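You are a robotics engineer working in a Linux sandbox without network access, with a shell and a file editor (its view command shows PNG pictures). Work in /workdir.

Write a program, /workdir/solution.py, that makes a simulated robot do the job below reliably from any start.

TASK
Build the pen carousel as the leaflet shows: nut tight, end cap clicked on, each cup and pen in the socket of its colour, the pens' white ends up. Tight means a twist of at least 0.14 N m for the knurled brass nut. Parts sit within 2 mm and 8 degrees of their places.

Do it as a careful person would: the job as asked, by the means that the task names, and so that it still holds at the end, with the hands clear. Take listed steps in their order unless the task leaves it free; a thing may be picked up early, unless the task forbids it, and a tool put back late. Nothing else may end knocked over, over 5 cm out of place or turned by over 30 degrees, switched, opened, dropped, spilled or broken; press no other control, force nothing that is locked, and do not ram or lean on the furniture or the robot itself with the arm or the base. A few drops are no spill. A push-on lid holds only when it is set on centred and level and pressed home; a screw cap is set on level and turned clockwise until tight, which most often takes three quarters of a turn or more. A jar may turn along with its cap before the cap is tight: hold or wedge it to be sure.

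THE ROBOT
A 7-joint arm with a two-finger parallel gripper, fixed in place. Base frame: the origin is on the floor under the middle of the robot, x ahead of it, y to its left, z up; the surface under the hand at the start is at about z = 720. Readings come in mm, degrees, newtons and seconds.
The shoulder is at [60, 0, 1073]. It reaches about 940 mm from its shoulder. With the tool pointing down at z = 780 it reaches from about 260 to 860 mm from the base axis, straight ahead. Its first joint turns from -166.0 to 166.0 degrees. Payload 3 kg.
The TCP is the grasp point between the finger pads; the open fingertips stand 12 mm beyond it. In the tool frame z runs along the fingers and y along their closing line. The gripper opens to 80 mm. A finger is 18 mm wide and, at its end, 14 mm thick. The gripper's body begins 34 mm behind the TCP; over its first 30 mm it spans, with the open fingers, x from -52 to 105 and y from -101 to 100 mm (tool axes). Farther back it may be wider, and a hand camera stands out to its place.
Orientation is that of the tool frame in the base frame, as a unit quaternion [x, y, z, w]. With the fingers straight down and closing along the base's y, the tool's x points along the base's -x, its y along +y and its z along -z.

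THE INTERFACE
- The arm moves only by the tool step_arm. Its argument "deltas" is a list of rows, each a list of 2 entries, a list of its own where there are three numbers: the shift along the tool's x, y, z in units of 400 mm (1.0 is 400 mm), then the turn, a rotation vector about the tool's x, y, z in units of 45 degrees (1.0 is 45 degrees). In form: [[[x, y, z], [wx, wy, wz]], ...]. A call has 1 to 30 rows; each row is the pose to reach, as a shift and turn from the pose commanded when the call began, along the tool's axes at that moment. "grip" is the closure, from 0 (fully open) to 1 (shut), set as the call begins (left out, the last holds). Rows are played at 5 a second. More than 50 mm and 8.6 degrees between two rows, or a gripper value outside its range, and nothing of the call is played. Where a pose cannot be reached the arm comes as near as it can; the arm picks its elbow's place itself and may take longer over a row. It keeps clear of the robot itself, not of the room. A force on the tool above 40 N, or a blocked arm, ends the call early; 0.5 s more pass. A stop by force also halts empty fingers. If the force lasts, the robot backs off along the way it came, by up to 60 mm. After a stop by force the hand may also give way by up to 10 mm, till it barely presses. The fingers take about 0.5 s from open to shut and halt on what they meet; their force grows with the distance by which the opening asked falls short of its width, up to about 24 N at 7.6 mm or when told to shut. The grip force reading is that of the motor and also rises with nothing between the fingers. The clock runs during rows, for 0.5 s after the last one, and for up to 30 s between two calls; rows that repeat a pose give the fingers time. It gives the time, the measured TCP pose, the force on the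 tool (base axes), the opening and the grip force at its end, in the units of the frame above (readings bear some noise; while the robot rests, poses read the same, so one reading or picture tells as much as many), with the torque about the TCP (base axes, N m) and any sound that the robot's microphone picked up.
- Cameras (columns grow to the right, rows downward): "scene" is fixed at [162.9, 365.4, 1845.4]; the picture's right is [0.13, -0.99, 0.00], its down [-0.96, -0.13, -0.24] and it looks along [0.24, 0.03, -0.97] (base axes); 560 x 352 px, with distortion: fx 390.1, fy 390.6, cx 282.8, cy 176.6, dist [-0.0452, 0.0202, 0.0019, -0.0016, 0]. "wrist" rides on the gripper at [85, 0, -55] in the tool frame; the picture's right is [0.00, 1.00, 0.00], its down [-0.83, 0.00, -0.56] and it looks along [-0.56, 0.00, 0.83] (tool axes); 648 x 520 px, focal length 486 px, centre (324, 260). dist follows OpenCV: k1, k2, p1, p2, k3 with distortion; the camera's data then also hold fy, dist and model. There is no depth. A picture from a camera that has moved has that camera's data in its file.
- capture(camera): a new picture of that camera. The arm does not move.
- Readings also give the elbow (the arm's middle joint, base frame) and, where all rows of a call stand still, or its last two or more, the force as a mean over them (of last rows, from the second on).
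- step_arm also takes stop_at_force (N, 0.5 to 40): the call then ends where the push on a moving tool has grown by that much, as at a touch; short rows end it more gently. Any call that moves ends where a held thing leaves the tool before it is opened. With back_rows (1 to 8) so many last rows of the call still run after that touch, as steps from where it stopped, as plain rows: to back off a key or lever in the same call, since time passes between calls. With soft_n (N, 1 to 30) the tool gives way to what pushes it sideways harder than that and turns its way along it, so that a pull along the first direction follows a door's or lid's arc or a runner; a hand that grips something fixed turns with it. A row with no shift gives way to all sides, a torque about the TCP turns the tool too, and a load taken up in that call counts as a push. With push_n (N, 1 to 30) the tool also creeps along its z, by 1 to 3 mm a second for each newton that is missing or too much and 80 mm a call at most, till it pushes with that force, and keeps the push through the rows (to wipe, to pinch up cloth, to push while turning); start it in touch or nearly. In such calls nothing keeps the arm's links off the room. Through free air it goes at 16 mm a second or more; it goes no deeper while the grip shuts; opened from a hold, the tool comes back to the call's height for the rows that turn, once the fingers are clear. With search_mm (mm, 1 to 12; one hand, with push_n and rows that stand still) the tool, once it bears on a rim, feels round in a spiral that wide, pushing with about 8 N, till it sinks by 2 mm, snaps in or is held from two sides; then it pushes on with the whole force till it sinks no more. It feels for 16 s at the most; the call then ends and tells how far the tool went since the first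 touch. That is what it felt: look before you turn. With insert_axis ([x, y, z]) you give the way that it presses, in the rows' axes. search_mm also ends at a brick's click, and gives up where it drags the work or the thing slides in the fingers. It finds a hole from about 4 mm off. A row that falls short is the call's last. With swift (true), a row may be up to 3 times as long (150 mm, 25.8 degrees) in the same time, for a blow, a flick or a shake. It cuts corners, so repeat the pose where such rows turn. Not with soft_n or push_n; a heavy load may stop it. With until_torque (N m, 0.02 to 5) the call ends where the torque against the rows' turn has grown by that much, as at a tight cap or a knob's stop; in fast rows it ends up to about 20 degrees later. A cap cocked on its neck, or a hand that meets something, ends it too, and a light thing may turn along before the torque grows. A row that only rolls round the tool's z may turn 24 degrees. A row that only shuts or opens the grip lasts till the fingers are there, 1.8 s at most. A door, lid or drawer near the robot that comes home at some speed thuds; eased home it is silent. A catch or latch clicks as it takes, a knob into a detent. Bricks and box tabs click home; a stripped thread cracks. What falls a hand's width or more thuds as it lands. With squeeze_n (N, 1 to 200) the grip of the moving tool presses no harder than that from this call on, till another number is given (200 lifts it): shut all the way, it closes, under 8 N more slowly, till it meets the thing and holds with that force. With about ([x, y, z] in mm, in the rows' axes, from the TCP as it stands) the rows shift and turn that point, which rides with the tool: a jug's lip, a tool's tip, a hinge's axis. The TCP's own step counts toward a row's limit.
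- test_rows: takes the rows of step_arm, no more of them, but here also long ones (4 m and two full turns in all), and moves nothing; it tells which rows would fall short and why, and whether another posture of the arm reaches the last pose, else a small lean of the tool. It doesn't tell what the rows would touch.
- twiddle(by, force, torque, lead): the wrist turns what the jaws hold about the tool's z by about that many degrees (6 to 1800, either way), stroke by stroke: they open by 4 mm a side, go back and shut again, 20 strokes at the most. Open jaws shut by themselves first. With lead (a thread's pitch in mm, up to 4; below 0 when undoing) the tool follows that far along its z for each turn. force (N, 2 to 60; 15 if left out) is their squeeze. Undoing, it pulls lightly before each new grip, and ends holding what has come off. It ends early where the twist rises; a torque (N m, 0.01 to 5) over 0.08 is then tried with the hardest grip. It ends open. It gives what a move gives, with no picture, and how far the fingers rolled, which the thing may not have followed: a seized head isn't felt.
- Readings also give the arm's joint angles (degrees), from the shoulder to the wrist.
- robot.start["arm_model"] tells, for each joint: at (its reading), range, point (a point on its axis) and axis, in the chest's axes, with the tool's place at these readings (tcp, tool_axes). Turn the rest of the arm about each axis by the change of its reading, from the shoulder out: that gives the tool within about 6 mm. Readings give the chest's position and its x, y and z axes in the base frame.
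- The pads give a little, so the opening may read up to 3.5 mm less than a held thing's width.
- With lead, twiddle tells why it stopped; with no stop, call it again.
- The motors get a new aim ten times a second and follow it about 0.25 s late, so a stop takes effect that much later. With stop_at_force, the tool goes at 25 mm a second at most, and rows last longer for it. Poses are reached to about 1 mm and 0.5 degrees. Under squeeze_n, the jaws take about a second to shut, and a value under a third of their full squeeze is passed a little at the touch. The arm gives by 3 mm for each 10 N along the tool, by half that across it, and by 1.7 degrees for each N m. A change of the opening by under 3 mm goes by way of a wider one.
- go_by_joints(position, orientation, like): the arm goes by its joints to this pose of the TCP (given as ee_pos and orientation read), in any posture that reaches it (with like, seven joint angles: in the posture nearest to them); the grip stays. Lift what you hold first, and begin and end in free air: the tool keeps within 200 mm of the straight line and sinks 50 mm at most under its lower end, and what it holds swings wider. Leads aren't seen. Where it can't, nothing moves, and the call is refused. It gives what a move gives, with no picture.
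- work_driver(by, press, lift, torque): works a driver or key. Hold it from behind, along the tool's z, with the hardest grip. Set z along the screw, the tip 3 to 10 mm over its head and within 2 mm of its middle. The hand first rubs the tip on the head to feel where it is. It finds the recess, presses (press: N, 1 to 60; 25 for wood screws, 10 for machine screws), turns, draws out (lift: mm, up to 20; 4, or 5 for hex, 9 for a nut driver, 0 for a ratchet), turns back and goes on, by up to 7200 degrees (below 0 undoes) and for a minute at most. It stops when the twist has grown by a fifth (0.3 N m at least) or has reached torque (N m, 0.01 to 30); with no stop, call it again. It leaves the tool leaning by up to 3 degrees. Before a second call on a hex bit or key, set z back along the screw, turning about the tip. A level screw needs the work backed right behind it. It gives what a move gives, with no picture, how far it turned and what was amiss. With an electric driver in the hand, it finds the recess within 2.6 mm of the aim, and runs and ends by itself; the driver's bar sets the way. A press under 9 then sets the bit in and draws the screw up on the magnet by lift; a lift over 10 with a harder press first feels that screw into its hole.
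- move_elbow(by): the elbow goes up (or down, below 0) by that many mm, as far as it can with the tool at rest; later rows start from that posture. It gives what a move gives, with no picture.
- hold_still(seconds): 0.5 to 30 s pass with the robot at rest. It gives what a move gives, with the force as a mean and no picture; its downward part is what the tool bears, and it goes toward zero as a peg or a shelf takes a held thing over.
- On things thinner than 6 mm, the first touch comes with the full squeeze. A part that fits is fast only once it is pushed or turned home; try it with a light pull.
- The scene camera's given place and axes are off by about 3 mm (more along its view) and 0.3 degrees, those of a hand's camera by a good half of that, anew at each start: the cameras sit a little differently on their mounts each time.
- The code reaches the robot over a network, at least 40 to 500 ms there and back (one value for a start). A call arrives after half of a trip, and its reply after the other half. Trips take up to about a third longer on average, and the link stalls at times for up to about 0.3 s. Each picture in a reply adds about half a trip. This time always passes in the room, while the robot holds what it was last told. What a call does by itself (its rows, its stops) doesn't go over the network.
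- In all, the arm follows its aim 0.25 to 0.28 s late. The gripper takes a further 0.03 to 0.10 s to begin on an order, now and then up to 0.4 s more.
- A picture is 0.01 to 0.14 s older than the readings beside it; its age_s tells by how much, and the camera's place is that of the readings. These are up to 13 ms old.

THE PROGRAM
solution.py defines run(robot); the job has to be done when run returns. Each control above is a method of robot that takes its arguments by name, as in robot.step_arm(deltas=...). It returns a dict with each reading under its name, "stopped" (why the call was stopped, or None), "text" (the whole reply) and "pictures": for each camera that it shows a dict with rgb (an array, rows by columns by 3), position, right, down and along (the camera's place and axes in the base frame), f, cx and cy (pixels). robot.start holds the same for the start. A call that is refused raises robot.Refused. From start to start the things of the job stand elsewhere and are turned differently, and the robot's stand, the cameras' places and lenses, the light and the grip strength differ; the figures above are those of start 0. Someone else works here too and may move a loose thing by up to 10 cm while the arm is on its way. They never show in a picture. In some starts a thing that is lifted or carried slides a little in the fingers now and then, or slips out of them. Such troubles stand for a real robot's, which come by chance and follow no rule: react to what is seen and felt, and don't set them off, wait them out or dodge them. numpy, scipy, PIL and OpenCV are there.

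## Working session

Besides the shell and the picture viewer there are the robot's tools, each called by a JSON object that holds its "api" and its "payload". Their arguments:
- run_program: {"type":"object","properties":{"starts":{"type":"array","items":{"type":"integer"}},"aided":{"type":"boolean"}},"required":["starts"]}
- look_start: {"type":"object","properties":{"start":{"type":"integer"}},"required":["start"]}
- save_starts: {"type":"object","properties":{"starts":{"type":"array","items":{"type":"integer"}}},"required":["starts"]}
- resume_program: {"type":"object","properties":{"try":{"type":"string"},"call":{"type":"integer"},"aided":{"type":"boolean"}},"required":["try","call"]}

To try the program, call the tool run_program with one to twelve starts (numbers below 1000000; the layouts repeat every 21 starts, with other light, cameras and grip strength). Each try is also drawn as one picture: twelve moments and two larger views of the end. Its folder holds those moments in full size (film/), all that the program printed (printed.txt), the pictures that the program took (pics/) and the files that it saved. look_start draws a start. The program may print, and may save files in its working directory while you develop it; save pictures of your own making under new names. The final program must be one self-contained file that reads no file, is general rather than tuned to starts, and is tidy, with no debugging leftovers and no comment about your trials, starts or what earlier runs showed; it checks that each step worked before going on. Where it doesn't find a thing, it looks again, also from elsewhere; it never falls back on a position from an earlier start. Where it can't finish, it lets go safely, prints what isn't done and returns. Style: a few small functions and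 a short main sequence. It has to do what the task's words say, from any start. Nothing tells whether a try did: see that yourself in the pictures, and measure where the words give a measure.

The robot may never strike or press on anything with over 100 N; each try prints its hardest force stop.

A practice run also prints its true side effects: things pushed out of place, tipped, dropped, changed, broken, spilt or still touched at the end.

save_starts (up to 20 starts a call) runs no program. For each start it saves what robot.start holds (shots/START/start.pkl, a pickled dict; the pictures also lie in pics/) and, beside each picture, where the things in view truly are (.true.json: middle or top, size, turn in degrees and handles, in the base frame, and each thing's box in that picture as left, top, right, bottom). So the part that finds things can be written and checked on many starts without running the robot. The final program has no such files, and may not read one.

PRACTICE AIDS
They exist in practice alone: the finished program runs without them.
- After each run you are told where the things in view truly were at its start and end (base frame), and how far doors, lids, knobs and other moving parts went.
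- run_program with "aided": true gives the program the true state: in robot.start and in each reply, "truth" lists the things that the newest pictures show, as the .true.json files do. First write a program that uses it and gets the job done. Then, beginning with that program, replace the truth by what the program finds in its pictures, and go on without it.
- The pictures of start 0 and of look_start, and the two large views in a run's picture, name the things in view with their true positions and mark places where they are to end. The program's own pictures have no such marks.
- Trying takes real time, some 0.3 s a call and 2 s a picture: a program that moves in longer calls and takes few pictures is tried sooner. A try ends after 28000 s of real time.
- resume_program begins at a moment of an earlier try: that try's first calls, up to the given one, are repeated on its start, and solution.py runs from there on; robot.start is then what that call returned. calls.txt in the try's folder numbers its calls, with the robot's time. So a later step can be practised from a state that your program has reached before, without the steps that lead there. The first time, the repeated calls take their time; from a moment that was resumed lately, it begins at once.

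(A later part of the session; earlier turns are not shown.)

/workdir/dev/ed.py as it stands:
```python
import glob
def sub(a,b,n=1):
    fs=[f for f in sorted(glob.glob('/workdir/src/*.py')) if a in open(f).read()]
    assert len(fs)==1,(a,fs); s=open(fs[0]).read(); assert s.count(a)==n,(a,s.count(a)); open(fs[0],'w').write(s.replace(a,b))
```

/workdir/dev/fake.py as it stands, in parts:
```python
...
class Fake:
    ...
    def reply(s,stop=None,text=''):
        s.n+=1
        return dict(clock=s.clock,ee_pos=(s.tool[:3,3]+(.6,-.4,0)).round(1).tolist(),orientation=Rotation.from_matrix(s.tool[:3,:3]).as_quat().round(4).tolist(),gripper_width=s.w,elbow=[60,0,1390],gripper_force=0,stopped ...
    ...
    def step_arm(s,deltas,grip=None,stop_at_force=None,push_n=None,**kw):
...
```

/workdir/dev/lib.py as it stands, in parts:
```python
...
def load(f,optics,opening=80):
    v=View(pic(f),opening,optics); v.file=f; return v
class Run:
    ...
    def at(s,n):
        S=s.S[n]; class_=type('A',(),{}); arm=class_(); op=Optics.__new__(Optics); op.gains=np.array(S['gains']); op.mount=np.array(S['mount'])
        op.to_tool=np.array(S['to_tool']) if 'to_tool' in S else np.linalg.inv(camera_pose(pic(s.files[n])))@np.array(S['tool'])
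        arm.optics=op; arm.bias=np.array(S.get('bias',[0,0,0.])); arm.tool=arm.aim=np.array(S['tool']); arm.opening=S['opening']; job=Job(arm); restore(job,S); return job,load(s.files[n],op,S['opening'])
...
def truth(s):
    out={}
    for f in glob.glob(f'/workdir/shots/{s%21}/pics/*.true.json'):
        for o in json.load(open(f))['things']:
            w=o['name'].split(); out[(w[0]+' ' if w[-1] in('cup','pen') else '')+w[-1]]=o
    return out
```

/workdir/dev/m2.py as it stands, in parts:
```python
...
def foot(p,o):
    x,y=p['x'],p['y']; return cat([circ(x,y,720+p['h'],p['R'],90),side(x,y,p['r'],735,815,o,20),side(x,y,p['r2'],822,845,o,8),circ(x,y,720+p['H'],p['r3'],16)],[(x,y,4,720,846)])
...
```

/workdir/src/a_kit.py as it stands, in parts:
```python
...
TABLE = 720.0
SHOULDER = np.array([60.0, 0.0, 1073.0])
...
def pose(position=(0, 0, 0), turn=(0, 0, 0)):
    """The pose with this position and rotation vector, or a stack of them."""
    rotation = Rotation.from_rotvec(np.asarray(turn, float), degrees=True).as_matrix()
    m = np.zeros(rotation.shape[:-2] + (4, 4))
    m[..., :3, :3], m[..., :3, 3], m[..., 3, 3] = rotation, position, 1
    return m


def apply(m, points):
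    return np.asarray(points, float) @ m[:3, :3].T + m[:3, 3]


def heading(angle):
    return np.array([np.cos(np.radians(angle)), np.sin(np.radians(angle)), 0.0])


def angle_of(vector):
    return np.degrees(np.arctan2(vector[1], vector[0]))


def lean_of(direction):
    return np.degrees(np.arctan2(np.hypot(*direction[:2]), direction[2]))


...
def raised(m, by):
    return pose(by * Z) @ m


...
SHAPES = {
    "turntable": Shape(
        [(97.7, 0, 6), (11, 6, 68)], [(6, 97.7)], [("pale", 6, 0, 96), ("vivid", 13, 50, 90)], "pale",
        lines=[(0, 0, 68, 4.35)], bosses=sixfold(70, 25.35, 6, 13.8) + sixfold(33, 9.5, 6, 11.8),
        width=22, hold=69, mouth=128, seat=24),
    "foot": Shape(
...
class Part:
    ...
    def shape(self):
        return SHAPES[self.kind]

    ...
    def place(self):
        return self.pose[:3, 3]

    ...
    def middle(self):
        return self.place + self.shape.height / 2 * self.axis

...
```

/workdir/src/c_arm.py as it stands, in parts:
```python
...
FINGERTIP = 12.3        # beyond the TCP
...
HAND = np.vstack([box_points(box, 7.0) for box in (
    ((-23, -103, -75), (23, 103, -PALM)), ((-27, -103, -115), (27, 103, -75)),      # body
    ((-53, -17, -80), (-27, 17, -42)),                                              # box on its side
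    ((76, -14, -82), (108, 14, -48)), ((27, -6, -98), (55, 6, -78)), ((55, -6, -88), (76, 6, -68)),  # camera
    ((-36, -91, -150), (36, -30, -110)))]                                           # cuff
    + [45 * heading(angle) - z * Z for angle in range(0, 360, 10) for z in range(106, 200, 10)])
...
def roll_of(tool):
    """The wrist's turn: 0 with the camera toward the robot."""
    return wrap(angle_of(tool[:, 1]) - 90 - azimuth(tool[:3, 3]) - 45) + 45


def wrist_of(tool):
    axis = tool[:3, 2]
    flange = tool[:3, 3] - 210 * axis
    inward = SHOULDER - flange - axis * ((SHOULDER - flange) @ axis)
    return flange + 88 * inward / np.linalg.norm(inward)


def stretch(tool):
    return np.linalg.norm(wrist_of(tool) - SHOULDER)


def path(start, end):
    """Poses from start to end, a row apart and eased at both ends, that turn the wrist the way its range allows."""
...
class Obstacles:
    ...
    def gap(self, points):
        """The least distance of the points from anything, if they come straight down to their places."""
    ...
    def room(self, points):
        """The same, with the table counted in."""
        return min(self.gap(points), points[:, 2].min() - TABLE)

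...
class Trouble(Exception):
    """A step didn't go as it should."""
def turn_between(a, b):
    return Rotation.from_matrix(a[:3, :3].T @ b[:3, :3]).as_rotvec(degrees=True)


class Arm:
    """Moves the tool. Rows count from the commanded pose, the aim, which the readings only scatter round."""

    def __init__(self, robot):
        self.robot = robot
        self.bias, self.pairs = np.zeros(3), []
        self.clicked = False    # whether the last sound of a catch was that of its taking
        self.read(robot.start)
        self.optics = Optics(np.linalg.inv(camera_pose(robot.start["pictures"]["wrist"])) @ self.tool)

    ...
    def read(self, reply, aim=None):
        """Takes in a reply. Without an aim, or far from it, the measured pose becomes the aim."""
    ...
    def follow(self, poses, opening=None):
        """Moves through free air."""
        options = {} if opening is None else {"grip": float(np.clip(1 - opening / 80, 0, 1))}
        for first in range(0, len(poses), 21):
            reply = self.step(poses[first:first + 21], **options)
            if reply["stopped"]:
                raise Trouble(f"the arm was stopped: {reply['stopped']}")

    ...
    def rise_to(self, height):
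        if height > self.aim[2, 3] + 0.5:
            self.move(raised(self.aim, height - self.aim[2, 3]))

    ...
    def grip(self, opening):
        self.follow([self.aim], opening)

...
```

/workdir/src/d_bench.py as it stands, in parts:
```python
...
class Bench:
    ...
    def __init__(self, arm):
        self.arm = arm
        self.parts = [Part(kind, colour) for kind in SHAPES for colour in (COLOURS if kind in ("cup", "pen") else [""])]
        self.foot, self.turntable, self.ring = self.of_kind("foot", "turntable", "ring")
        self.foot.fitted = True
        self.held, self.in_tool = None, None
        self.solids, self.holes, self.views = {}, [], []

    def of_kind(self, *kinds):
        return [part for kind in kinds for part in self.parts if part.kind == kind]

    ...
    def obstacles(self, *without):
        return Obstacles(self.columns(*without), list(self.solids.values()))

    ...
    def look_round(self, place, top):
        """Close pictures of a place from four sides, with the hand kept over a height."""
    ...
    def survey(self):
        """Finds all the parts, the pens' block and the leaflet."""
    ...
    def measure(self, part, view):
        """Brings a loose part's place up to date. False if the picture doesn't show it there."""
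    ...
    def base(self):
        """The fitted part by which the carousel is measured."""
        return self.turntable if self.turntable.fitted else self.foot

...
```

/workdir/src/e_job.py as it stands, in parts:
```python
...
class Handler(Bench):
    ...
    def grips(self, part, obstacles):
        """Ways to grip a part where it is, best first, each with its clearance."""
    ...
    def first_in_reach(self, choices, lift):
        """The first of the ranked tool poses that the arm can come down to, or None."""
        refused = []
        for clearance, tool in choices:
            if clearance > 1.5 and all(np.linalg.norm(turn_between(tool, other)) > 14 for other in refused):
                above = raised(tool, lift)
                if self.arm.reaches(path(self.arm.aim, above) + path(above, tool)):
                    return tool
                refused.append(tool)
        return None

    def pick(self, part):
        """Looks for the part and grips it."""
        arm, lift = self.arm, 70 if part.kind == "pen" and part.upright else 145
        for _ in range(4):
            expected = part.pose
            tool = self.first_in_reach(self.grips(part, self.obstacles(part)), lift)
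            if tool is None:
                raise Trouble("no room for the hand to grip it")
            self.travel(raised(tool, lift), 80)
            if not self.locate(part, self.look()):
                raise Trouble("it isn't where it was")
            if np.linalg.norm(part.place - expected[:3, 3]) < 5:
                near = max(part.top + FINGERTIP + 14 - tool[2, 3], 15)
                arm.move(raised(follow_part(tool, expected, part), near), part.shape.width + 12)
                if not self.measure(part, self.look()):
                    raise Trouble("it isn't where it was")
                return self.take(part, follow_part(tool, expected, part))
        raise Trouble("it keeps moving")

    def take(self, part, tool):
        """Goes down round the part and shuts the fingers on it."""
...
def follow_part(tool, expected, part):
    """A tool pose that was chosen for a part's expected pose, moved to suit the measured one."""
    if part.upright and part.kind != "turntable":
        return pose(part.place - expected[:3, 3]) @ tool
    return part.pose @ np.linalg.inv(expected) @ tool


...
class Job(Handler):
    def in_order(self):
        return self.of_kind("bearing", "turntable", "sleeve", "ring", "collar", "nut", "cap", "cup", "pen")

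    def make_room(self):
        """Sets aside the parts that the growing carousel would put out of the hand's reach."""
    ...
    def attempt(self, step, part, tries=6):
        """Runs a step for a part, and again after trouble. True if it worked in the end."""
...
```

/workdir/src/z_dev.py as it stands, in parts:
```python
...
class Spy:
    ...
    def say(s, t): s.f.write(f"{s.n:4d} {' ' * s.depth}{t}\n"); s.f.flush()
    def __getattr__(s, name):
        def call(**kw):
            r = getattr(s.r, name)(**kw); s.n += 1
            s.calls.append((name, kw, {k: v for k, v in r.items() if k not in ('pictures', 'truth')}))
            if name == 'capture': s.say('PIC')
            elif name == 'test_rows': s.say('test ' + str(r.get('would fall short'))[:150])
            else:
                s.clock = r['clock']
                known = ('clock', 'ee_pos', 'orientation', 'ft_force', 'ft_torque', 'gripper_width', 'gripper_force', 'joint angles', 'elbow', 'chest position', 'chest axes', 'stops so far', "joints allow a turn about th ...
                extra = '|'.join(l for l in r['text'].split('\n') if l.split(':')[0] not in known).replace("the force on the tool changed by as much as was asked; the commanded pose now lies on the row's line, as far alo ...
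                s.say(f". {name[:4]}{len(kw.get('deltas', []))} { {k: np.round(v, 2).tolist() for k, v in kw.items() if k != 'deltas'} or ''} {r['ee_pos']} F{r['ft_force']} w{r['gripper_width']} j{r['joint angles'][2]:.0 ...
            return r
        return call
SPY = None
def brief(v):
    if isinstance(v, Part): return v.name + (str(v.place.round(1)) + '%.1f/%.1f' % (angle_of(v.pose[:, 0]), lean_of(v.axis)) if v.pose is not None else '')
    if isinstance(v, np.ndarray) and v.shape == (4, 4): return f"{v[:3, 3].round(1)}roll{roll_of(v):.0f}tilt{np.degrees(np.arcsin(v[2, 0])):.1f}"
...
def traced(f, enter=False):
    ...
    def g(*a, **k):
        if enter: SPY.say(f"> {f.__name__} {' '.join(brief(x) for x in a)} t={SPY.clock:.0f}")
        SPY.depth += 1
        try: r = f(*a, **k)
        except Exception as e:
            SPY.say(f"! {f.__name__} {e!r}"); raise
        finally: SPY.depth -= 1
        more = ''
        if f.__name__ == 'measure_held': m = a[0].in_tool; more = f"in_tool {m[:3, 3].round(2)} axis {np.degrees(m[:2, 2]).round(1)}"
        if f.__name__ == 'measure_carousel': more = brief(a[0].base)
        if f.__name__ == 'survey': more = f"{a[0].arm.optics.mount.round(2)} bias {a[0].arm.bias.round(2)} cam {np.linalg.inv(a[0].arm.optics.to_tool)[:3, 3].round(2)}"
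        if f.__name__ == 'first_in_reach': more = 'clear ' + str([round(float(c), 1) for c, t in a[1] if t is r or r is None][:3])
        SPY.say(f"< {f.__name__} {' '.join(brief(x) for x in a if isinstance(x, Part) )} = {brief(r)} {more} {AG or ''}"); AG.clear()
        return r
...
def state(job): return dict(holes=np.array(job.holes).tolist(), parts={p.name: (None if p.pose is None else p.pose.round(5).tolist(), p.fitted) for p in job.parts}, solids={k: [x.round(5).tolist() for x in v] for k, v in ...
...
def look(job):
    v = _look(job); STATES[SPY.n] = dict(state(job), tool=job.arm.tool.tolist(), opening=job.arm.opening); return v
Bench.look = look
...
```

```bash
cd /workdir/dev && cat > t14.py <<'EOF'
from lib import *
am=pickle.load(open('/workdir/shots/2/start.pkl','rb'))['arm_model']
def fk(q,chest=np.array([0,0,1073.])):
    M=np.eye(4); out=[]
    for a,p,q0,qq in zip(am['axis'],am['point'],am['at'],q):
        out.append((apply(M,p)+chest,M[:3,:3]@a))
        M=M@pose(p)@pose(turn=np.array(a)*(qq-q0))@pose(-np.array(p))
    return out,apply(M,am['tcp'])+chest
def model2(tool,share=1.0):
    axis = tool[:3, 2]
    flange = wrist = tool[:3, 3] - 210 * axis
    for _ in range(3):
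        back = SHOULDER - wrist
        span = np.linalg.norm(back)
        bend = np.degrees(np.arccos(min(1, (span**2 + 393**2 - 327**2) / (2 * 393 * span)))) + 12
        lean = np.radians(max(lean_of(back) - share*bend,20))
        forearm = np.sin(lean) * heading(angle_of(back)) + np.cos(lean) * Z
        side = np.cross(axis, forearm); side /= np.linalg.norm(side)
        wrist = flange + 88 * np.cross(side, axis)
    return wrist,side,forearm
if __name__=='__main__':
    rows=[]
    for d in sorted(glob.glob('/workdir/runs/01[2-7]_*')):
        try: calls=pickle.load(open(d+'/calls.pkl','rb'))[0]
        except Exception as e: continue
        for c in calls:
            rep=c[2]
            if not isinstance(rep,dict) or 'joint angles' not in rep: continue
            tool=pose(rep['ee_pos'],Rotation.from_quat(rep['orientation']).as_rotvec(degrees=True))
            if tool[2,3]>900: continue
            J,tcp=fk(rep['joint angles']); w=J[5][0]+tool[:3,3]-tcp
            rows.append((np.linalg.norm(w-wrist_of(tool)),np.linalg.norm(w-model2(tool)[0]),np.linalg.norm(w-model2(tool,.5)[0]),lean_of(-tool[:3,2]),stretch(tool),rep['joint angles'][2],rep['joint angles'][4],rep['joint angles'][5],np.linalg.norm(tool[:3,3]-tcp)))
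    R=np.array(rows); print(len(R)); print(np.percentile(R,[1,10,50,90,99,100],axis=0).round(1))
    T=R[R[:,3]>8]; print(len(T)); print(np.percentile(T,[1,10,50,90,99,100],axis=0).round(1))
    r=Run('017_start2'); job,_=r.at(249)
    for n in (250,251,252,253,254):
        rep=r.calls[n-1][2]; tool=pose(rep['ee_pos'],Rotation.from_quat(rep['orientation']).as_rotvec(degrees=True)); J,tcp=fk(rep['joint angles']); w=J[5][0]+tool[:3,3]-tcp; side=J[5][1]; f=-J[4][1]
        print(n,w.round(1),side.round(2),model2(tool)[0].round(1),model2(tool)[1].round(2),wrist_of(tool).round(1))
        for p in job.of_kind('pen'):
            d=np.r_[p.place[:2],863]-w
            if np.linalg.norm(d)<150: print('    ',p.colour,'side %.0f'%(d@side),'toward elbow %.0f'%(d@f),'below %.0f'%(d@np.cross(side,f)),'radial %.0f'%np.linalg.norm(d-side*(d@side)))
EOF
OMP_NUM_THREADS=1 python t14.py
```

```text
2241
[[  3.    3.    3.    0.  270.  -26.1 -49.2   1.7   0.1]
 [  3.7   3.8   3.6   0.1 382.3 -13.7 -20.6  16.9   0.3]
 [ 10.    9.6   9.8   0.3 523.8   3.5  -0.1  36.7   0.6]
 [ 33.4  32.6  33.3   4.5 636.9  31.7  19.   51.7   0.9]
 [ 65.4  64.9  64.6  20.  703.  138.2  61.8  62.3   1.2]
 [ 87.7  77.2  77.5  41.5 707.4 141.  109.3  80.5   1.7]]
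112
[[  3.6   3.2   3.1   8.6 222.9 -19.9 -39.3   9.    0.2]
 [  4.5   4.7   4.3  14.5 444.5  -7.9 -29.2  29.1   0.3]
 [ 11.9   8.4  10.4  15.7 681.2   8.9 -16.4  43.9   0.6]
 [ 20.2  13.1  16.3  27.2 704.   18.6   9.4  64.6   1. ]
 [ 87.4  14.7  50.5  41.5 706.3 140.3 109.1  73.3   1.3]
 [ 87.7  37.6  54.   41.5 707.4 140.4 109.3  80.5   1.5]]
250 [741.2 107.4 930.8] [-0.37  0.91 -0.16] [737.2 117.8 932.2] [-0.26  0.96 -0.13] [735.9 123.  931.6]
     red side 68 toward elbow -78 below -17 radial 80
     orange side 53 toward elbow -24 below -56 radial 61
     yellow side 27 toward elbow -59 below -38 radial 70
     green side 109 toward elbow -98 below 4 radial 98
     blue side 94 toward elbow -43 below -36 radial 56
     purple side 135 toward elbow -61 below -16 radial 63
251 [742.4 107.5 926.3] [-0.37  0.92 -0.16] [738.5 117.4 927.7] [-0.26  0.96 -0.13] [737.3 122.5 927.1]
     red side 68 toward elbow -74 below -15 radial 76
     orange side 52 toward elbow -20 below -54 radial 57
     yellow side 26 toward elbow -55 below -35 radial 66
     green side 109 toward elbow -94 below 6 radial 94
     blue side 94 toward elbow -39 below -33 radial 51
     purple side 135 toward elbow -56 below -14 radial 58
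252 [742.4 106.1 926.7] [-0.37  0.92 -0.16] [737.9 116.5 927.9] [-0.26  0.96 -0.13] [736.7 121.6 927.2]
     red side 69 toward elbow -75 below -14 radial 76
     orange side 54 toward elbow -21 below -53 radial 57
     yellow side 28 toward elbow -56 below -35 radial 66
     green side 110 toward elbow -94 below 7 radial 95
     blue side 95 toward elbow -40 below -33 radial 51
     purple side 136 toward elbow -57 below -13 radial 59
253 [742.6 105.3 926.1] [-0.36  0.92 -0.15] [738.4 115.7 927.5] [-0.25  0.96 -0.12] [737.3 120.7 926.9]
     red side 70 toward elbow -74 below -14 radial 76
     orange side 54 toward elbow -20 below -53 radial 57
     yellow side 28 toward elbow -56 below -34 radial 66
     green side 111 toward elbow -94 below 6 radial 94
     blue side 95 toward elbow -39 below -33 radial 51
     purple side 137 toward elbow -57 below -14 radial 58
254 [743.1 105.7 926.4] [-0.36  0.92 -0.15] [738.3 116.  927.3] [-0.25  0.96 -0.13] [737.2 121.  926.7]
     red side 70 toward elbow -74 below -15 radial 76
     orange side 54 toward elbow -20 below -54 radial 57
     yellow side 28 toward elbow -56 below -35 radial 66
     green side 111 toward elbow -94 below 6 radial 94
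     blue side 95 toward elbow -39 below -34 radial 51
     purple side 137 toward elbow -56 below -14 radial 58
```

```bash
cd /workdir/dev && python - <<'EOF'
from ed import sub
sub('''def stretch(tool):
''','''def forearm_of(tool):
    """The middles of the balls that make up the wrist and the forearm, which bulges to the left."""
    wrist, flange = wrist_of(tool), tool[:3, 3] - FLANGE * tool[:3, 2]
    left = np.cross(tool[:3, 2], wrist - flange) / WRIST_OFFSET
    spine = [wrist + share * (SHOULDER - wrist) for share in np.linspace(0, 0.3, 10)]
    return np.array([p + side * left for p in spine for side in range(-20, 111, 26)] + [(wrist + flange) / 2, flange])


def stretch(tool):
''')
sub('''    flange = tool[:3, 3] - 210 * axis
''','''    flange = tool[:3, 3] - FLANGE * axis
''')
sub("return flange + 88 * inward","return flange + WRIST_OFFSET * inward")
sub('''STRETCHES = (195.0, 708.0) ''','''FLANGE = 210.0          # behind the TCP, level with the wrist
WRIST_OFFSET = 88.0
FOREARM_RADIUS = 53.0
STRETCHES = (195.0, 711.0) ''')
sub('''        low, high = points.min(0) - 40, points.max(0) + 40
''','''        low, high = points.min(0) - 90, points.max(0) + 90
''')
sub('''        gaps = [np.maximum(beside, points[:, 2:] - top).min(initial=40)]
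''','''        gaps = [np.hypot(np.maximum(beside, 0), np.maximum(points[:, 2:] - top, 0)).min(initial=90)]
''')
sub('''        forearm = wrist_of(tool) + np.outer(np.linspace(0, 0.3, 8), SHOULDER - wrist_of(tool))
        under_arm = np.vstack([forearm + 45 * heading(angle) - 60 * Z for angle in range(0, 360, 45)])
        return min(self.room(hand), self.gap(fingers), self.gap(under_arm))
''','''        return min(self.room(hand), self.gap(fingers), self.room(forearm_of(tool)) - FOREARM_RADIUS)
''')
sub('''        reply, aim = self.robot.step_arm(deltas=self.rows(poses), **options), poses[-1]
''','''        reply, aim = self.robot.step_arm(deltas=self.rows(poses), **options), poses[-1]
        if "leant on" in reply["text"] and aim[2, 3] < self.aim[2, 3]:
            self.read(reply)
            self.rise_to(self.aim[2, 3] + 30)
            raise Trouble("the arm touched something")
''')
sub("for tilt in (0, -5, 5, -10, 10, -15, 15, -20, 20, 27, 35) for yaw in yaws]","for tilt in TILTS for yaw in yaws]")
sub('''SPINDLE_TOP = TABLE + SHAPES["foot"].height
''','''SPINDLE_TOP = TABLE + SHAPES["foot"].height
TILTS = (0, -5, 5, -9, 9, -12, 12, -15, 15, -20, 20, 27, 35)
''')
EOF
cat > t15.py <<'EOF'
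from lib import *
import time
print(len(HAND))
for name in sorted(glob.glob('/workdir/runs/01[67]_*')):
    r=Run(name.split('/')[-1]); n=[k for k in sorted(r.S) if r.S[k]['solids'].get('block')][-1 if 0 else 6]; job,_=r.at(n)
    print(name[-10:],end=' ')
    for part in job.in_order():
        if part.fitted: continue
        t=time.time(); ch=[c for c in job.grips(part,job.obstacles(part))]
        if not ch: print(part.name,'NONE',end='; '); continue
        c,tool=ch[0]
        if c<6 or lean_of(-tool[:3,2])>1: print(part.name,'%.1f roll %.0f tilt %.0f str %.0f n=%d (%.1fs)'%(c,roll_of(tool),np.degrees(np.arcsin(tool[2,0])),stretch(tool),sum(c>2 for c,_ in ch),time.time()-t),end='; ')
    print()
EOF
OMP_NUM_THREADS=1 python t15.py
```

```text
2984
016_start1 collar 11.8 roll 90 tilt -5 str 593 n=74 (5.5s); red cup 13.3 roll 15 tilt -5 str 416 n=92 (5.3s); yellow cup 28.1 roll 2 tilt -20 str 686 n=84 (0.7s); 
016_start3 
016_start6 
016_start9 collar 16.9 roll 3 tilt 15 str 242 n=65 (0.7s); blue cup 37.0 roll 166 tilt 27 str 700 n=18 (0.2s); 
017_start2 collar 9.1 roll 186 tilt 12 str 709 n=10 (0.5s); 
017_start5 nut 12.3 roll -66 tilt -9 str 680 n=66 (2.0s); green pen 13.7 roll -27 tilt -9 str 667 n=223 (1.2s); purple pen 15.3 roll -31 tilt -5 str 670 n=316 (1.6s); 
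017_start7 cap 8.8 roll 56 tilt -5 str 643 n=17 (2.5s); 
017_start8 nut 16.0 roll 24 tilt -5 str 684 n=20 (1.9s); yellow cup 37.0 roll 0 tilt -20 str 685 n=89 (0.6s); 
```

```bash
cd /workdir && grep -n 'left the tool' runs/*/log.txt | cut -c1-200; cat shots/2/pics/*wrist.true.json | head -c 1500; ls shots
```

```text
runs/012_start3/log.txt:103:  82   . step6  [422.9, 237.7, 888.8] F[0.2, 0.6, -1.4] w0.0 stopped in row 6: the held thing left the tool; the commanded pose is now the measured one
runs/012_start3/log.txt:104:  82   ! insert Trouble('the arm was stopped: stopped in row 6: the held thing left the tool; the commanded pose is now the measured one')
runs/012_start3/log.txt:105:  82  ! fit Trouble('the arm was stopped: stopped in row 6: the held thing left the tool; the commanded pose is now the measured one')
runs/014_start3/log.txt:225: 140   . step6  [359.9, 357.6, 879.9] F[-0.5, 1.2, 0.3] w0.0 stopped in row 6: the held thing left the tool; the commanded pose is now the measured one
runs/016_start6/log.txt:462: 273   . step21  [361.9, 373.8, 907.8] F[0.7, 0.0, 1.3] w0.0 j-20 heard: thud|stopped in row 18: the held thing left the tool; the commanded pose is now the measured one
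runs/016_start9/log.txt:139: 117   . step6  [371.6, 381.9, 886.6] F[-0.7, -0.1, 0.2] w0.0 j2 stopped in row 6: the held thing left the tool; the commanded pose is now the measured one
runs/017_start2/log.txt:149:  97   . step8  [415.5, 484.9, 931.7] F[3.2, -2.6, 1.1] w0.1 j18 stopped in row 2: the held thing left the tool; the commanded pose is now the measured one
runs/017_start2/log.txt:196: 122   . step6  [408.3, 489.3, 931.0] F[-0.6, -0.1, -0.2] w0.0 j19 stopped in row 6: the held thing left the tool; the commanded pose is now the measured one
{"time_s": 0.0, "things": [{"name": "carousel foot", "centre": [554.0, 336.0, 784.0], "size": [140.0, 140.0, 128.0], "yaw": -44.0, "tilt": 0, "foot_top_z": [720.0, 848.0]}, {"name": "sealed bearing", "centre": [397.0, 272.0, 725.0], "size": [44.0, 44.0, 10.0], "yaw": -157.0, "tilt": 0, "foot_top_z": [720.0, 730.0]}, {"name": "carousel turntable", "centre": [408.0, 491.0, 754.0], "size": [197.0, 197.0, 68.0], "yaw": -33.0, "tilt": 0, "foot_top_z": [720.0, 788.0]}, {"name": "wooden sleeve", "centre": [246.0, 424.0, 743.0], "size": [34.0, 34.0, 46.0], "yaw": 161.0, "tilt": 0, "foot_top_z": [720.0, 766.0]}, {"name": "pen ring", "centre": [468.0, 193.0, 728.0], "size": [88.0, 87.0, 16.0], "yaw": 0.0, "tilt": 0, "foot_top_z": [720.0, 736.0], "box": [541, 0, 648, 140]}, {"name": "nylon collar", "centre": [872.0, 128.0, 724.0], "size": [30.0, 30.0, 9.0], "yaw": -163.0, "tilt": 0, "foot_top_z": [720.0, 729.0], "box": [412, 458, 442, 482]}, {"name": "red clip cup", "centre": [624.0, 23.0, 741.0], "size": [44.0, 44.0, 42.0], "yaw": 127.0, "tilt": 0, "foot_top_z": [720.0, 762.0], "box": [298, 254, 361, 335]}, {"name": "red felt pen", "centre": [771.0, 183.0, 795.0], "size": [12.0, 12.0, 135.0], "yaw": -11.0, "tilt": 0, "foot_top_z": [728.0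, 863.0], "box": [502, 431, 549, 520]}, {"name": "orange clip cup", "centre": [369.0, 703.0, 741.0], "size": [44.0, 44.0, 42.0], "yaw": 128.0, "tilt": 0, "foot_top_z": [720.0, 762.0]}, {"name": "orange felt pen", "centre": [715.0, 143.0, 795.0], "size":0
1
10
11
12
13
14
15
16
17
18
19
2
3
4
5
6
7
8
9
```

```bash
cd /workdir/dev && sed -n 1,200p fake.py | cut -c1-220 | head -90; cat tf.py; cat r3.py
```

```text
from lib import *
import time
RGB=dict(red=(170,25,25),orange=(210,90,15),yellow=(200,160,15),green=(25,110,40),blue=(25,60,150),purple=(80,35,130))
W_=(225,225,220)
def tubes(p):
    k=p.kind; c=RGB.get(p.colour)
    if k=='foot': return [(0,0,70,0,0,8,(60,60,62)),(0,0,4,0,8,128,(30,30,30))]
    if k=='bearing': return [(0,0,22,18,0,10,(170,170,170)),(0,0,18,9,0,9.8,(40,40,40)),(0,0,9,4.5,0,10,(170,170,170))]
    if k=='turntable':
        L=[(0,0,97.7,4.4,0,6,W_),(0,0,11.5,4.4,6,68,W_)]
        for i,n in enumerate(COLOURS):
            h=heading(60*i); c=RGB[n]; L+=[(70*h[0],70*h[1],25.4,23.3,6,13.8,c),(70*h[0],70*h[1],23.3,0,6,6.3,tuple(.8*np.array(c))),(33*h[0],33*h[1],9.5,6.6,6,11.8,c)]
        return L
    if k=='ring': return [(0,0,44,12,0,6,W_),(0,0,17,12,6,16,W_)]+[(*(33*heading(60*i))[:2],6.6,0,5,6.05,(70,50,40)) for i in range(6)]
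    if k=='cup': return [(0,0,22,20,0,42,c),(0,0,20,0,0,2,c)]
    if k=='nut': return [(0,0,14,4.5,0,14,(210,170,50))]
    if k=='collar': return [(0,0,15,4.5,0,9,(130,130,132))]
    if k=='sleeve': return [(0,0,17,13.1,0,46,(200,160,115))]
    if k=='cap': return [(0,0,9,0,0,14,(25,25,27)),(0,0,8.1,0,14,15.3,(55,55,57))]
    if k=='pen': return [(0,0,6,0,0,125,c),(0,0,5.5,0,125,134,W_)]
class Fake:
    class Refused(Exception): pass
    def __init__(s,layout,seed=0):
        s.rng=np.random.default_rng(seed); s.parts=[]; s.clock=0; s.n=0; s.pics=0
        for n,m in layout['parts'].items():
            w=n.split(); s.parts.append(Part(w[-1],w[0] if len(w)>1 else '',np.array(m)))
        s.leaf=np.array(layout['leaflet']); s.block=np.array(layout['block']); s.bs=layout['bs']
        s.cmd=tool_pose((300,300,1054),0); s.tool=s.cmd; s.w=80; s.held=None; s.mount=pose((.5,2,-1),(.1,-.1,.1)); s.start=s.reply(); s.start['pictures']=s.capture('wrist')['pictures']; s.hook=None
    def reply(s,stop=None,text=''):
        s.n+=1
        return dict(clock=s.clock,ee_pos=(s.tool[:3,3]+(.6,-.4,0)).round(1).tolist(),orientation=Rotation.from_matrix(s.tool[:3,:3]).as_quat().round(4).tolist(),gripper_width=s.w,elbow=[60,0,1390],gripper_force=0,stopped
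    def get(s,k): return [p for p in s.parts if p.kind==k][0]
    def test_rows(s,deltas): return {'would fall short':None,'text':'','stopped':None}
    def hold_still(s,seconds): s.clock+=seconds; return s.reply()
    def twiddle(s,by,force,torque,lead):
        n=s.get('nut'); d=min(n.place[2]-821,by/360*1.25); n.pose=raised(n.pose,-d); s.tool=s.cmd=raised(s.cmd,-d); s.clock+=55; s.held=None; s.w=36
        return s.reply(text='rose to the torque' if n.place[2]<821.01 else '')
    def floor(s,p):
        f=s.get('foot'); d=np.linalg.norm((p.place-f.place)[:2])
        if d<80: return 829 if p.kind=='nut' else TABLE+p.shape.seat
        return p.rest
    def step_arm(s,deltas,grip=None,stop_at_force=None,push_n=None,**kw):
        assert 1<=len(deltas)<=30; prev=np.eye(4); stop=None; text=''
        if grip is not None:
            w=80*(1-grip)
            if s.held and w>s.w+1:
                p=s.held; s.held=None; p.pose=pose((*p.place[:2],s.floor(p)),angle_of(p.pose[:,0])*Z)
            if not s.held:
                for p in s.parts:
                    q=apply(np.linalg.inv(p.pose),s.tool[:3,3])
                    if p.kind!='foot' and w<p.shape.width<=s.w+1 and np.hypot(*q[:2])<7 and p.shape.ledge<q[2]-11<p.shape.height-2:
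                        s.held=p; s.inn=np.linalg.inv(s.tool)@p.pose; s.inn[1,3]=0; s.w=p.shape.width-.8; break
                else: s.w=w
        base=s.cmd
        for sh,tu in deltas:
            m=pose(np.array(sh)*400,np.array(tu)*45); d=np.linalg.inv(prev)@m; prev=m
            if np.linalg.norm(m[:3,3]-(m@np.linalg.inv(d))[:3,3])>50 or Rotation.from_matrix(d[:3,:3]).magnitude()>np.radians(8.6): raise s.Refused('long row')
            s.cmd=base@m; s.clock+=.2
            if stretch(s.cmd)>719: print('FAKE stretched')
            if s.held:
                s.held.pose=s.cmd@s.inn; under=s.floor(s.held)-s.held.place[2]
                if under>.3 and stop_at_force: s.cmd=raised(s.cmd,under); stop="on the row's line"; break
        if push_n and push_n>9: text='snap'
        s.clock+=.7; s.tool=pose(s.rng.normal(0,.2,3))@s.cmd
        if s.held: s.held.pose=s.tool@s.inn
        if s.hook: s.hook(s)
        return s.reply(stop,text)
    def capture(s,camera):
        s.pics+=1; N=s.tool@CAMT; C=N@s.mount; H,W=520,648; f=485.8
        u,v=np.meshgrid(np.arange(W,dtype=np.float32),np.arange(H,dtype=np.float32)); D=np.dstack([(u-324)/f,(v-260)/f,u*0+1])@C[:3,:3].T.astype(np.float32); o=C[:3,3]
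        T=(TABLE-o[2])/np.minimum(D[...,2],-1e-3); P=o+T[...,None]*D; img=(np.array([130,101,77.])*(1+.04*np.sin(P[...,:1]/4))).astype(np.float32); Ci=np.linalg.inv(C); L=np.array([.3,.2,.93])
        def roi(m,lo,hi):
            q=apply(Ci@m,box_points((lo,hi)))
            if q[:,2].max()<5: return
            uv=f*q[:,:2]/np.maximum(q[:,2:],5)+[324,260]; a=np.clip(uv.min(0),0,[W,H]).astype(int); b=np.clip(uv.max(0)+2,0,[W,H]).astype(int)
            if (b>a).all(): sl=np.s_[a[1]:b[1],a[0]:b[0]]; return sl,apply(np.linalg.inv(m),o),D[sl]@m[:3,:3]
        def put(sl,t,ok,n,m,c):
            ok=ok&(t>0)&(t<T[sl]); T[sl][ok]=t[ok]; n=np.broadcast_to(n,t.shape+(3,))[ok]@m[:3,:3].T; img[sl][ok]=np.array(c)*(.55+.45*(n@L))[:,None]
        def box(m,lo,hi,c):
            r=roi(m,lo,hi)
            if r: sl,e,d=r; a=(np.array(lo)-e)/d; b=(np.array(hi)-e)/d; t0=np.minimum(a,b); t=t0.max(2); put(sl,t,t<np.maximum(a,b).min(2),-np.sign(d)*(t0==t[...,None]),m,c)
        with np.errstate(all='ignore'):
          for p in s.parts:
            for x,y,ro,ri,z0,z1,c in tubes(p):
                m=p.pose@pose((x,y,0)); r=roi(m,(-ro,-ro,z0),(ro,ro,z1))
                if not r: continue
                sl,e,d=r
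                for z,sg in((z0,-1),(z1,1)):
                    t=(z-e[2])/d[...,2]; rr=np.hypot(e[0]+t*d[...,0],e[1]+t*d[...,1]); put(sl,t,(rr<ro)&(rr>=ri),sg*Z,m,c)
                A=(d[...,:2]**2).sum(2); B=d[...,:2]@e[:2]
from fake import *
exec(open('/workdir/src/z_dev.py').read())
os.makedirs('/tmp/f0',exist_ok=True); os.chdir('/tmp/f0')
r=Fake(layout0()); run(r); print(r.pics)
for p in r.parts: print(p.name,(p.place-r.get('foot').place).round(1),end='; ')

def dev_run(robot):
    arm = Arm(robot)
    print([ (np.round(j['range']).tolist()) for j in robot.start['arm_model']['joints']] if isinstance(robot.start['arm_model'], dict) and 'joints' in robot.start['arm_model'] else robot.start['arm_model'])
    out = open('reach.txt', 'w')
    for az in (5, 70):
        arm.move(tool_pose((*(SHOULDER + 450 * heading(az))[:2], 920), az))
        r = arm.read(robot.move_elbow(by=150), arm.aim); print(r['joint angles'], r['elbow'], r['text'][-150:])
        for rad in (225, 245, 275, 305):
            for roll, tilt in ((0, 0), (0, 10), (0, 20), (0, 30), (90, 0), (180, 0), (180, -15), (180, -30), (45, 20)):
                t = tool_pose((*(SHOULDER + rad * heading(az))[:2], 734), az + roll, tilt); up = raised(t, 150)
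                res = []
                for poses in (path(arm.aim, up), path(arm.aim, t)):
                    picked = poses[::-1][::len(poses) // 30 + 1][::-1]
                    res.append(str(robot.test_rows(deltas=arm.rows(picked)).get('would fall short')).split('(row')[-1][:75])
                out.write(f"{az} {rad} {roll} {tilt} s={stretch(up):.0f}/{stretch(t):.0f} {res}\n")
```

```bash
cd /workdir/dev && python - <<'EOF'
from lib import *
for s in (0,2,11):
    T=truth(s); print(s,[(k,v['centre'],v['size'],v['yaw']) for k,v in T.items() if k.split()[-1] not in('cup','pen')])
EOF
```

```text
0 [('foot', [414.0, 559.0, 784.0], [140.0, 140.0, 128.0], -44.0), ('bearing', [257.0, 467.0, 725.0], [44.0, 44.0, 10.0], 38.0), ('turntable', [272.0, 718.0, 754.0], [197.0, 197.0, 68.0], -25.0), ('sleeve', [508.0, 337.0, 743.0], [34.0, 34.0, 46.0], 123.0), ('ring', [378.0, 369.0, 728.0], [88.0, 87.0, 16.0], -91.0), ('collar', [753.0, 334.0, 724.0], [30.0, 30.0, 9.0], -29.0)]
2 [('foot', [554.0, 336.0, 784.0], [140.0, 140.0, 128.0], -44.0), ('bearing', [397.0, 272.0, 725.0], [44.0, 44.0, 10.0], -157.0), ('turntable', [408.0, 491.0, 754.0], [197.0, 197.0, 68.0], -33.0), ('sleeve', [246.0, 424.0, 743.0], [34.0, 34.0, 46.0], 161.0), ('ring', [468.0, 193.0, 728.0], [88.0, 87.0, 16.0], 0.0), ('collar', [872.0, 128.0, 724.0], [30.0, 30.0, 9.0], -163.0)]
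11 [('foot', [523.0, 223.0, 784.0], [140.0, 140.0, 128.0], -29.0), ('bearing', [350.0, 182.0, 725.0], [44.0, 44.0, 10.0], -96.0), ('turntable', [518.0, 451.0, 754.0], [197.0, 197.0, 68.0], -8.0), ('sleeve', [354.0, 75.0, 743.0], [34.0, 34.0, 46.0], -69.0), ('ring', [425.0, -147.0, 728.0], [88.0, 87.0, 16.0], -96.0), ('collar', [535.0, 79.0, 724.0], [30.0, 30.0, 9.0], 31.0)]
```

```bash
cd /workdir && for f in 012_start3 014_start3 016_start6 016_start9 017_start2; do echo $f; grep -E '> fit|left the tool' runs/$f/log.txt | grep -B1 'left the tool' | cut -c1-110; done; grep -v '^ *[0-9]* *\(\. \|test None\|PIC\)' runs/016_start6/log.txt | awk '$1>=268 && $1<=330' | cut -c1-170 | head -40; sed -n 140,150p runs/017_start2/log.txt | cut -c1-200
```

```text
012_start3
  55 > fit  bearing[424.  236.4 720. ]0.0 t=105
  82   . step6  [422.9, 237.7, 888.8] F[0.2, 0.6, -1.4] w0.0 stopped in row 6: the held thing left the tool; t
  82   ! insert Trouble('the arm was stopped: stopped in row 6: the held thing left the tool; the commanded po
  82  ! fit Trouble('the arm was stopped: stopped in row 6: the held thing left the tool; the commanded pose i
014_start3
 128 > fit  ring[358.5 357.3 720. ]0.0 t=222
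 140   . step6  [359.9, 357.6, 879.9] F[-0.5, 1.2, 0.3] w0.0 stopped in row 6: the held thing left the tool; t
016_start6
 260 > fit  orange cup[132.5 708.4 720. ]0.0 t=613
 273   . step21  [361.9, 373.8, 907.8] F[0.7, 0.0, 1.3] w0.0 j-20 heard: thud|stopped in row 18: the held thin
016_start9
 105 > fit  bearing[370.5 382.4 720. ]0.0 t=211
 117   . step6  [371.6, 381.9, 886.6] F[-0.7, -0.1, 0.2] w0.0 j2 stopped in row 6: the held thing left the too
017_start2
  84 > fit  turntable[407.9 489.8 720. ]-122.7/0.0 t=199
  97   . step8  [415.5, 484.9, 931.7] F[3.2, -2.6, 1.1] w0.1 j18 stopped in row 2: the held thing left the too
 110 > fit  turntable[408.5 487.8 720. ]-122.7/0.0 t=242
 122   . step6  [408.3, 489.3, 931.0] F[-0.6, -0.1, -0.2] w0.0 j19 stopped in row 6: the held thing left the t
 270   < take orange cup[132.6 708.1 720. ]0.0 = True  [0.85]
 270  < pick orange cup[132.6 708.1 720. ]0.0 = None  
 270  > insert  t=628
 271    < first_in_reach  = [409.6 297.1 790.2]roll-86tilt-0.1 clear 6.3 
 271   < best_turn  = 285.00  
 273   ! insert Slipped('it slipped out of the fingers')
 273  ! fit Slipped('it slipped out of the fingers')
 274 > search  orange cup[361.3 373.2 720. ]0.0 t=638
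 283  < identify  = []  
 283 < search orange cup[301.5 473.2 720. ]0.0 = [,,]  
 283 > fit  orange cup[301.5 473.2 720. ]0.0 t=651
 283  > pick  orange cup[301.5 473.2 720. ]0.0 t=651
 284   < first_in_reach  = [301.5 473.2 760. ]roll35tilt-0.0 clear 15.0 
 287   < locate orange cup[301.7 473.  720. ]0.0 = True  [0.92]
 293   < take orange cup[301.9 472.7 720. ]0.0 = True  [0.81]
 293  < pick orange cup[301.9 472.7 720. ]0.0 = None  
 293  > insert  t=671
 294    < first_in_reach  = [409.6 297.  789.9]roll-85tilt0.1 clear 6.0 
 294   < best_turn  = 292.50  
 298   < measure_held  = True in_tool [-0.01 -0.08 39.62] axis [0.5 0.1] [0.59, 0.59]
 298   < measure_carousel  = True turntable[390.6 365.9 744. ]-135.0 [0.82, 0.88]
 300   < measure_held  = True in_tool [-0.79 -0.51 40.17] axis [0.6 0.6] [0.51, 0.51]
 300   < measure_carousel  = True turntable[390.6 366.1 744. ]-135.0 [0.87, 0.87]
 304   < lower  = True  
 304  < insert  = None  
 305  > withdraw  orange cup[409.7 297.6 749.1]-142.2 t=692
 306  < withdraw orange cup[408.7 298.5 750. ]-142.2 = None  
 307   < measure_carousel  = True turntable[390.4 365.8 744. ]-134.7 [0.91, 0.92]
 307  < check orange cup[408.9 298.3 750. ]-141.9 = True  [0.85]
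 307 < fit orange cup[408.9 298.3 750. ]-141.9 = None  
 307 > fit  yellow cup[ 98.5 648.2 720. ]0.0 t=694
 307  > pick  yellow cup[ 98.5 648.2 720. ]0.0 t=694
 308   < first_in_reach  = [ 98.5 648.2 760. ]roll18tilt-0.0 clear 40.0 
 311   < locate yellow cup[ 98.6 648.1 720. ]0.0 = True  [0.93]
 317   < take yellow cup[ 98.7 647.8 720. ]0.0 = True  [0.89]
 317  < pick yellow cup[ 98.7 647.8 720. ]0.0 = None  
 317  > insert  t=713
 318    < first_in_reach  = [457.7 348.  789.5]roll-26tilt-0.0 clear 5.0 
 318   < best_turn  = 285.00  
 322   < measure_held  = True in_tool [-2.33 -0.17 39.64] axis [0.8 0. ] [0.61, 0.61]
  93    . step4 {'stop_at_force': 5} [408.3, 491.0, 788.8] F[0.0, 0.4, 0.7] w33.7 j13 
  94    . step1 {'grip': 1.0} [408.2, 491.0, 789.0] F[-1.2, -0.7, 0.7] w21.7 j13 
  94   < take turntable[408.  490.3 720. ]-122.6/0.0 = None  
  94  < pick turntable[408.  490.3 720. ]-122.6/0.0 = None  
  94  > insert  t=214
  95     test None
  95    < first_in_reach  = [553.6 334.9 817.5]roll33tilt-0.0 clear [40.0] 
  95   < best_way  = [217.50,4.88]  
  96   . step6  [408.3, 491.2, 933.0] F[0.2, -0.1, 0.4] w21.7 j18 heard: thud
  97   . step8  [415.5, 484.9, 931.7] F[3.2, -2.6, 1.1] w0.1 j18 stopped in row 2: the held thing left the tool; the commanded pose is now the measured one
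  97   ! insert Trouble('it slipped out of the fingers')
```

```bash
cd /workdir/dev && python - <<'EOF'
from lib import *
print({s:tuple(int(x) for x in truth(s)['foot']['centre'][:2]) for s in range(20)})
EOF
python - <<'EOF'
import sys; sys.path.insert(0,'/workdir/dev')
from ed import sub
# failed grips come last
sub('''        self.held, self.in_tool = None, None
''','''        self.held, self.in_tool, self.failed_grips = None, None, []
''')
sub('''            tool = self.first_in_reach(self.grips(part, self.obstacles(part)), lift)
            if tool is None:
''','''            choices = self.grips(part, self.obstacles(part))
            choices.sort(key=lambda choice: sum(alike(choice[1], failed) for failed in self.failed_grips))
            tool = self.first_in_reach(choices, lift)
            if tool is None:
''')
sub('''                near = max(part.top + FINGERTIP + 14 - tool[2, 3], 15)
                arm.move(raised(follow_part(tool, expected, part), near), part.shape.width + 12)
                if not self.measure(part, self.look()):
                    raise Trouble("it isn't where it was")
                return self.take(part, follow_part(tool, expected, part))
''','''                self.failed_grips.append(tool)
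                near = max(part.top + FINGERTIP + 14 - tool[2, 3], 15)
                arm.move(raised(follow_part(tool, expected, part), near), part.shape.width + 12)
                if not self.measure(part, self.look()):
                    raise Trouble("it isn't where it was")
                self.take(part, follow_part(tool, expected, part))
                self.failed_grips.pop()
                return
''')
sub('''all(np.linalg.norm(turn_between(tool, other)) > 14 for other in refused):''','''not any(alike(tool, other) for other in refused):''')
sub('''class Arm:
''','''def alike(a, b):
    return np.linalg.norm(a[:3, 3] - b[:3, 3]) < 15 and np.linalg.norm(turn_between(a, b)) < 14


class Arm:
''')
EOF
cd /workdir; python - <<'EOF'
s=open('src/z_dev.py').read()
s=s.replace("if name == 'capture': s.say('PIC')","if name == 'capture':\n                s.say('PIC')\n                for o in r.get('truth') or []:\n                    w = o['name'].split(); TRUTH[(w[0] + ' ' if w[-1] in ('cup', 'pen') else '') + w[-1]] = o")
s=s.replace("SPY = None\n","SPY = None\nTRUTH = {}\n")
s=s.replace("        if f.__name__ == 'survey':","        if f.__name__ in ('examine', 'search') and a[1].name in TRUTH: o = TRUTH[a[1].name]; more = f\"middle {a[1].middle.round(1)} axis {a[1].axis.round(2)} TRUE {o['centre']} yaw {o['yaw']} tilt {o['tilt']}\"\n        if f.__name__ == 'survey':")
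s=s.replace("STATES[SPY.n] = dict(state(job),","STATES[SPY.n] = dict(state(job), truth=dict(TRUTH),")
open('src/z_dev.py','w').write(s)
EOF
cat > dev/r4.py <<'EOF'

def dropper(job, plan):
    arm, insert, move = job.arm, job.insert, job.arm.move
    def dropping_insert():
        if job.held.name not in plan: return insert()
        share, tilt = plan.pop(job.held.name); z0 = arm.aim[2, 3]
        def dropping_move(tool, opening=None):
            if np.hypot(*(tool[:2, 3] - arm.aim[:2, 3])) < 5: return move(tool, opening)
            poses = path(arm.aim, tool); k = int(round(share * (len(poses) - 1)))
            SPY.say(f"DROP {job.held.name} {share} {tilt}")
            if k: arm.follow(poses[:k + 1])
            if tilt: move(raised(arm.aim, 10) @ pose(turn=-tilt * Y))
            rest = poses[k + 1:k + 4] if 0 < k < len(poses) - 4 and not tilt else [arm.aim]
            arm.move = move
            arm.follow(rest + [rest[-1]] * 2, job.held.shape.width + 3); arm.grip(0)
            raise Trouble("it slipped out of the fingers (dev)")
        arm.move = dropping_move
        try: return insert()
        finally: arm.move = move
    job.insert = dropping_insert

def dev_run(robot):
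    job = Job(Arm(robot)); job.survey()
    key = min(SCEN, key=lambda k: np.hypot(*(job.foot.place[:2] - k))); skip, plan = SCEN[key]; plan = dict(plan)
    dropper(job, plan); job.make_room()
    for part in job.in_order():
        if part.kind in skip or part.name in skip: continue
        if not job.attempt(job.fit, part, 3):
            part.fitted = False; print('FAILED', part.name)
            if part.kind in ('bearing', 'turntable', 'sleeve', 'ring'): break
        if SPY.n > 1000 or not plan: break
    job.arm.rise_to(TABLE + 300); job.look_round(job.base.place, 900)
EOF
```

```text
{0: (414, 559), 1: (439, 506), 2: (554, 336), 3: (478, 512), 4: (575, 73), 5: (560, 511), 6: (391, 366), 7: (413, 392), 8: (519, 454), 9: (516, 258), 10: (493, 414), 11: (523, 223), 12: (508, 383), 13: (508, 308), 14: (437, 480), 15: (512, 559), 16: (444, 450), 17: (430, 564), 18: (592, 399), 19: (505, 428)}
```

```bash
cd /workdir && cat > dev/s1.py <<'EOF'
SCEN = {
 (493, 414): ((), {'bearing': (0.5, 30), 'sleeve': (0.3, 50), 'ring': (0.4, 30), 'collar': (0.5, 40), 'nut': (0.4, 50), 'cap': (0.3, 50)}),
 (523, 223): ((), {'bearing': (0.9, 0), 'turntable': (0.5, 0), 'sleeve': (0.75, 0), 'collar': (0.85, 0), 'nut': (0.8, 0), 'cap': (0.8, 0)}),
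 (508, 383): (('collar', 'nut', 'cap'), {'red cup': (0, 50), 'orange cup': (0.3, 50), 'yellow cup': (0.6, 0), 'green cup': (0.85, 0), 'blue cup': (0.5, 25), 'purple cup': (0.7, 0)}),
 (508, 308): (('collar', 'nut', 'cap', 'cup'), {'red pen': (0, 0), 'orange pen': (0.2, 0), 'yellow pen': (0.5, 0), 'green pen': (0.75, 0), 'blue pen': (0, 0), 'purple pen': (0.4, 0)}),
}
EOF
cat src/[a-y]_*.py src/z_dev.py dev/r4.py dev/s1.py > solution.py && python -c "import ast;ast.parse(open('solution.py').read())"
```

```text
(no output)
```

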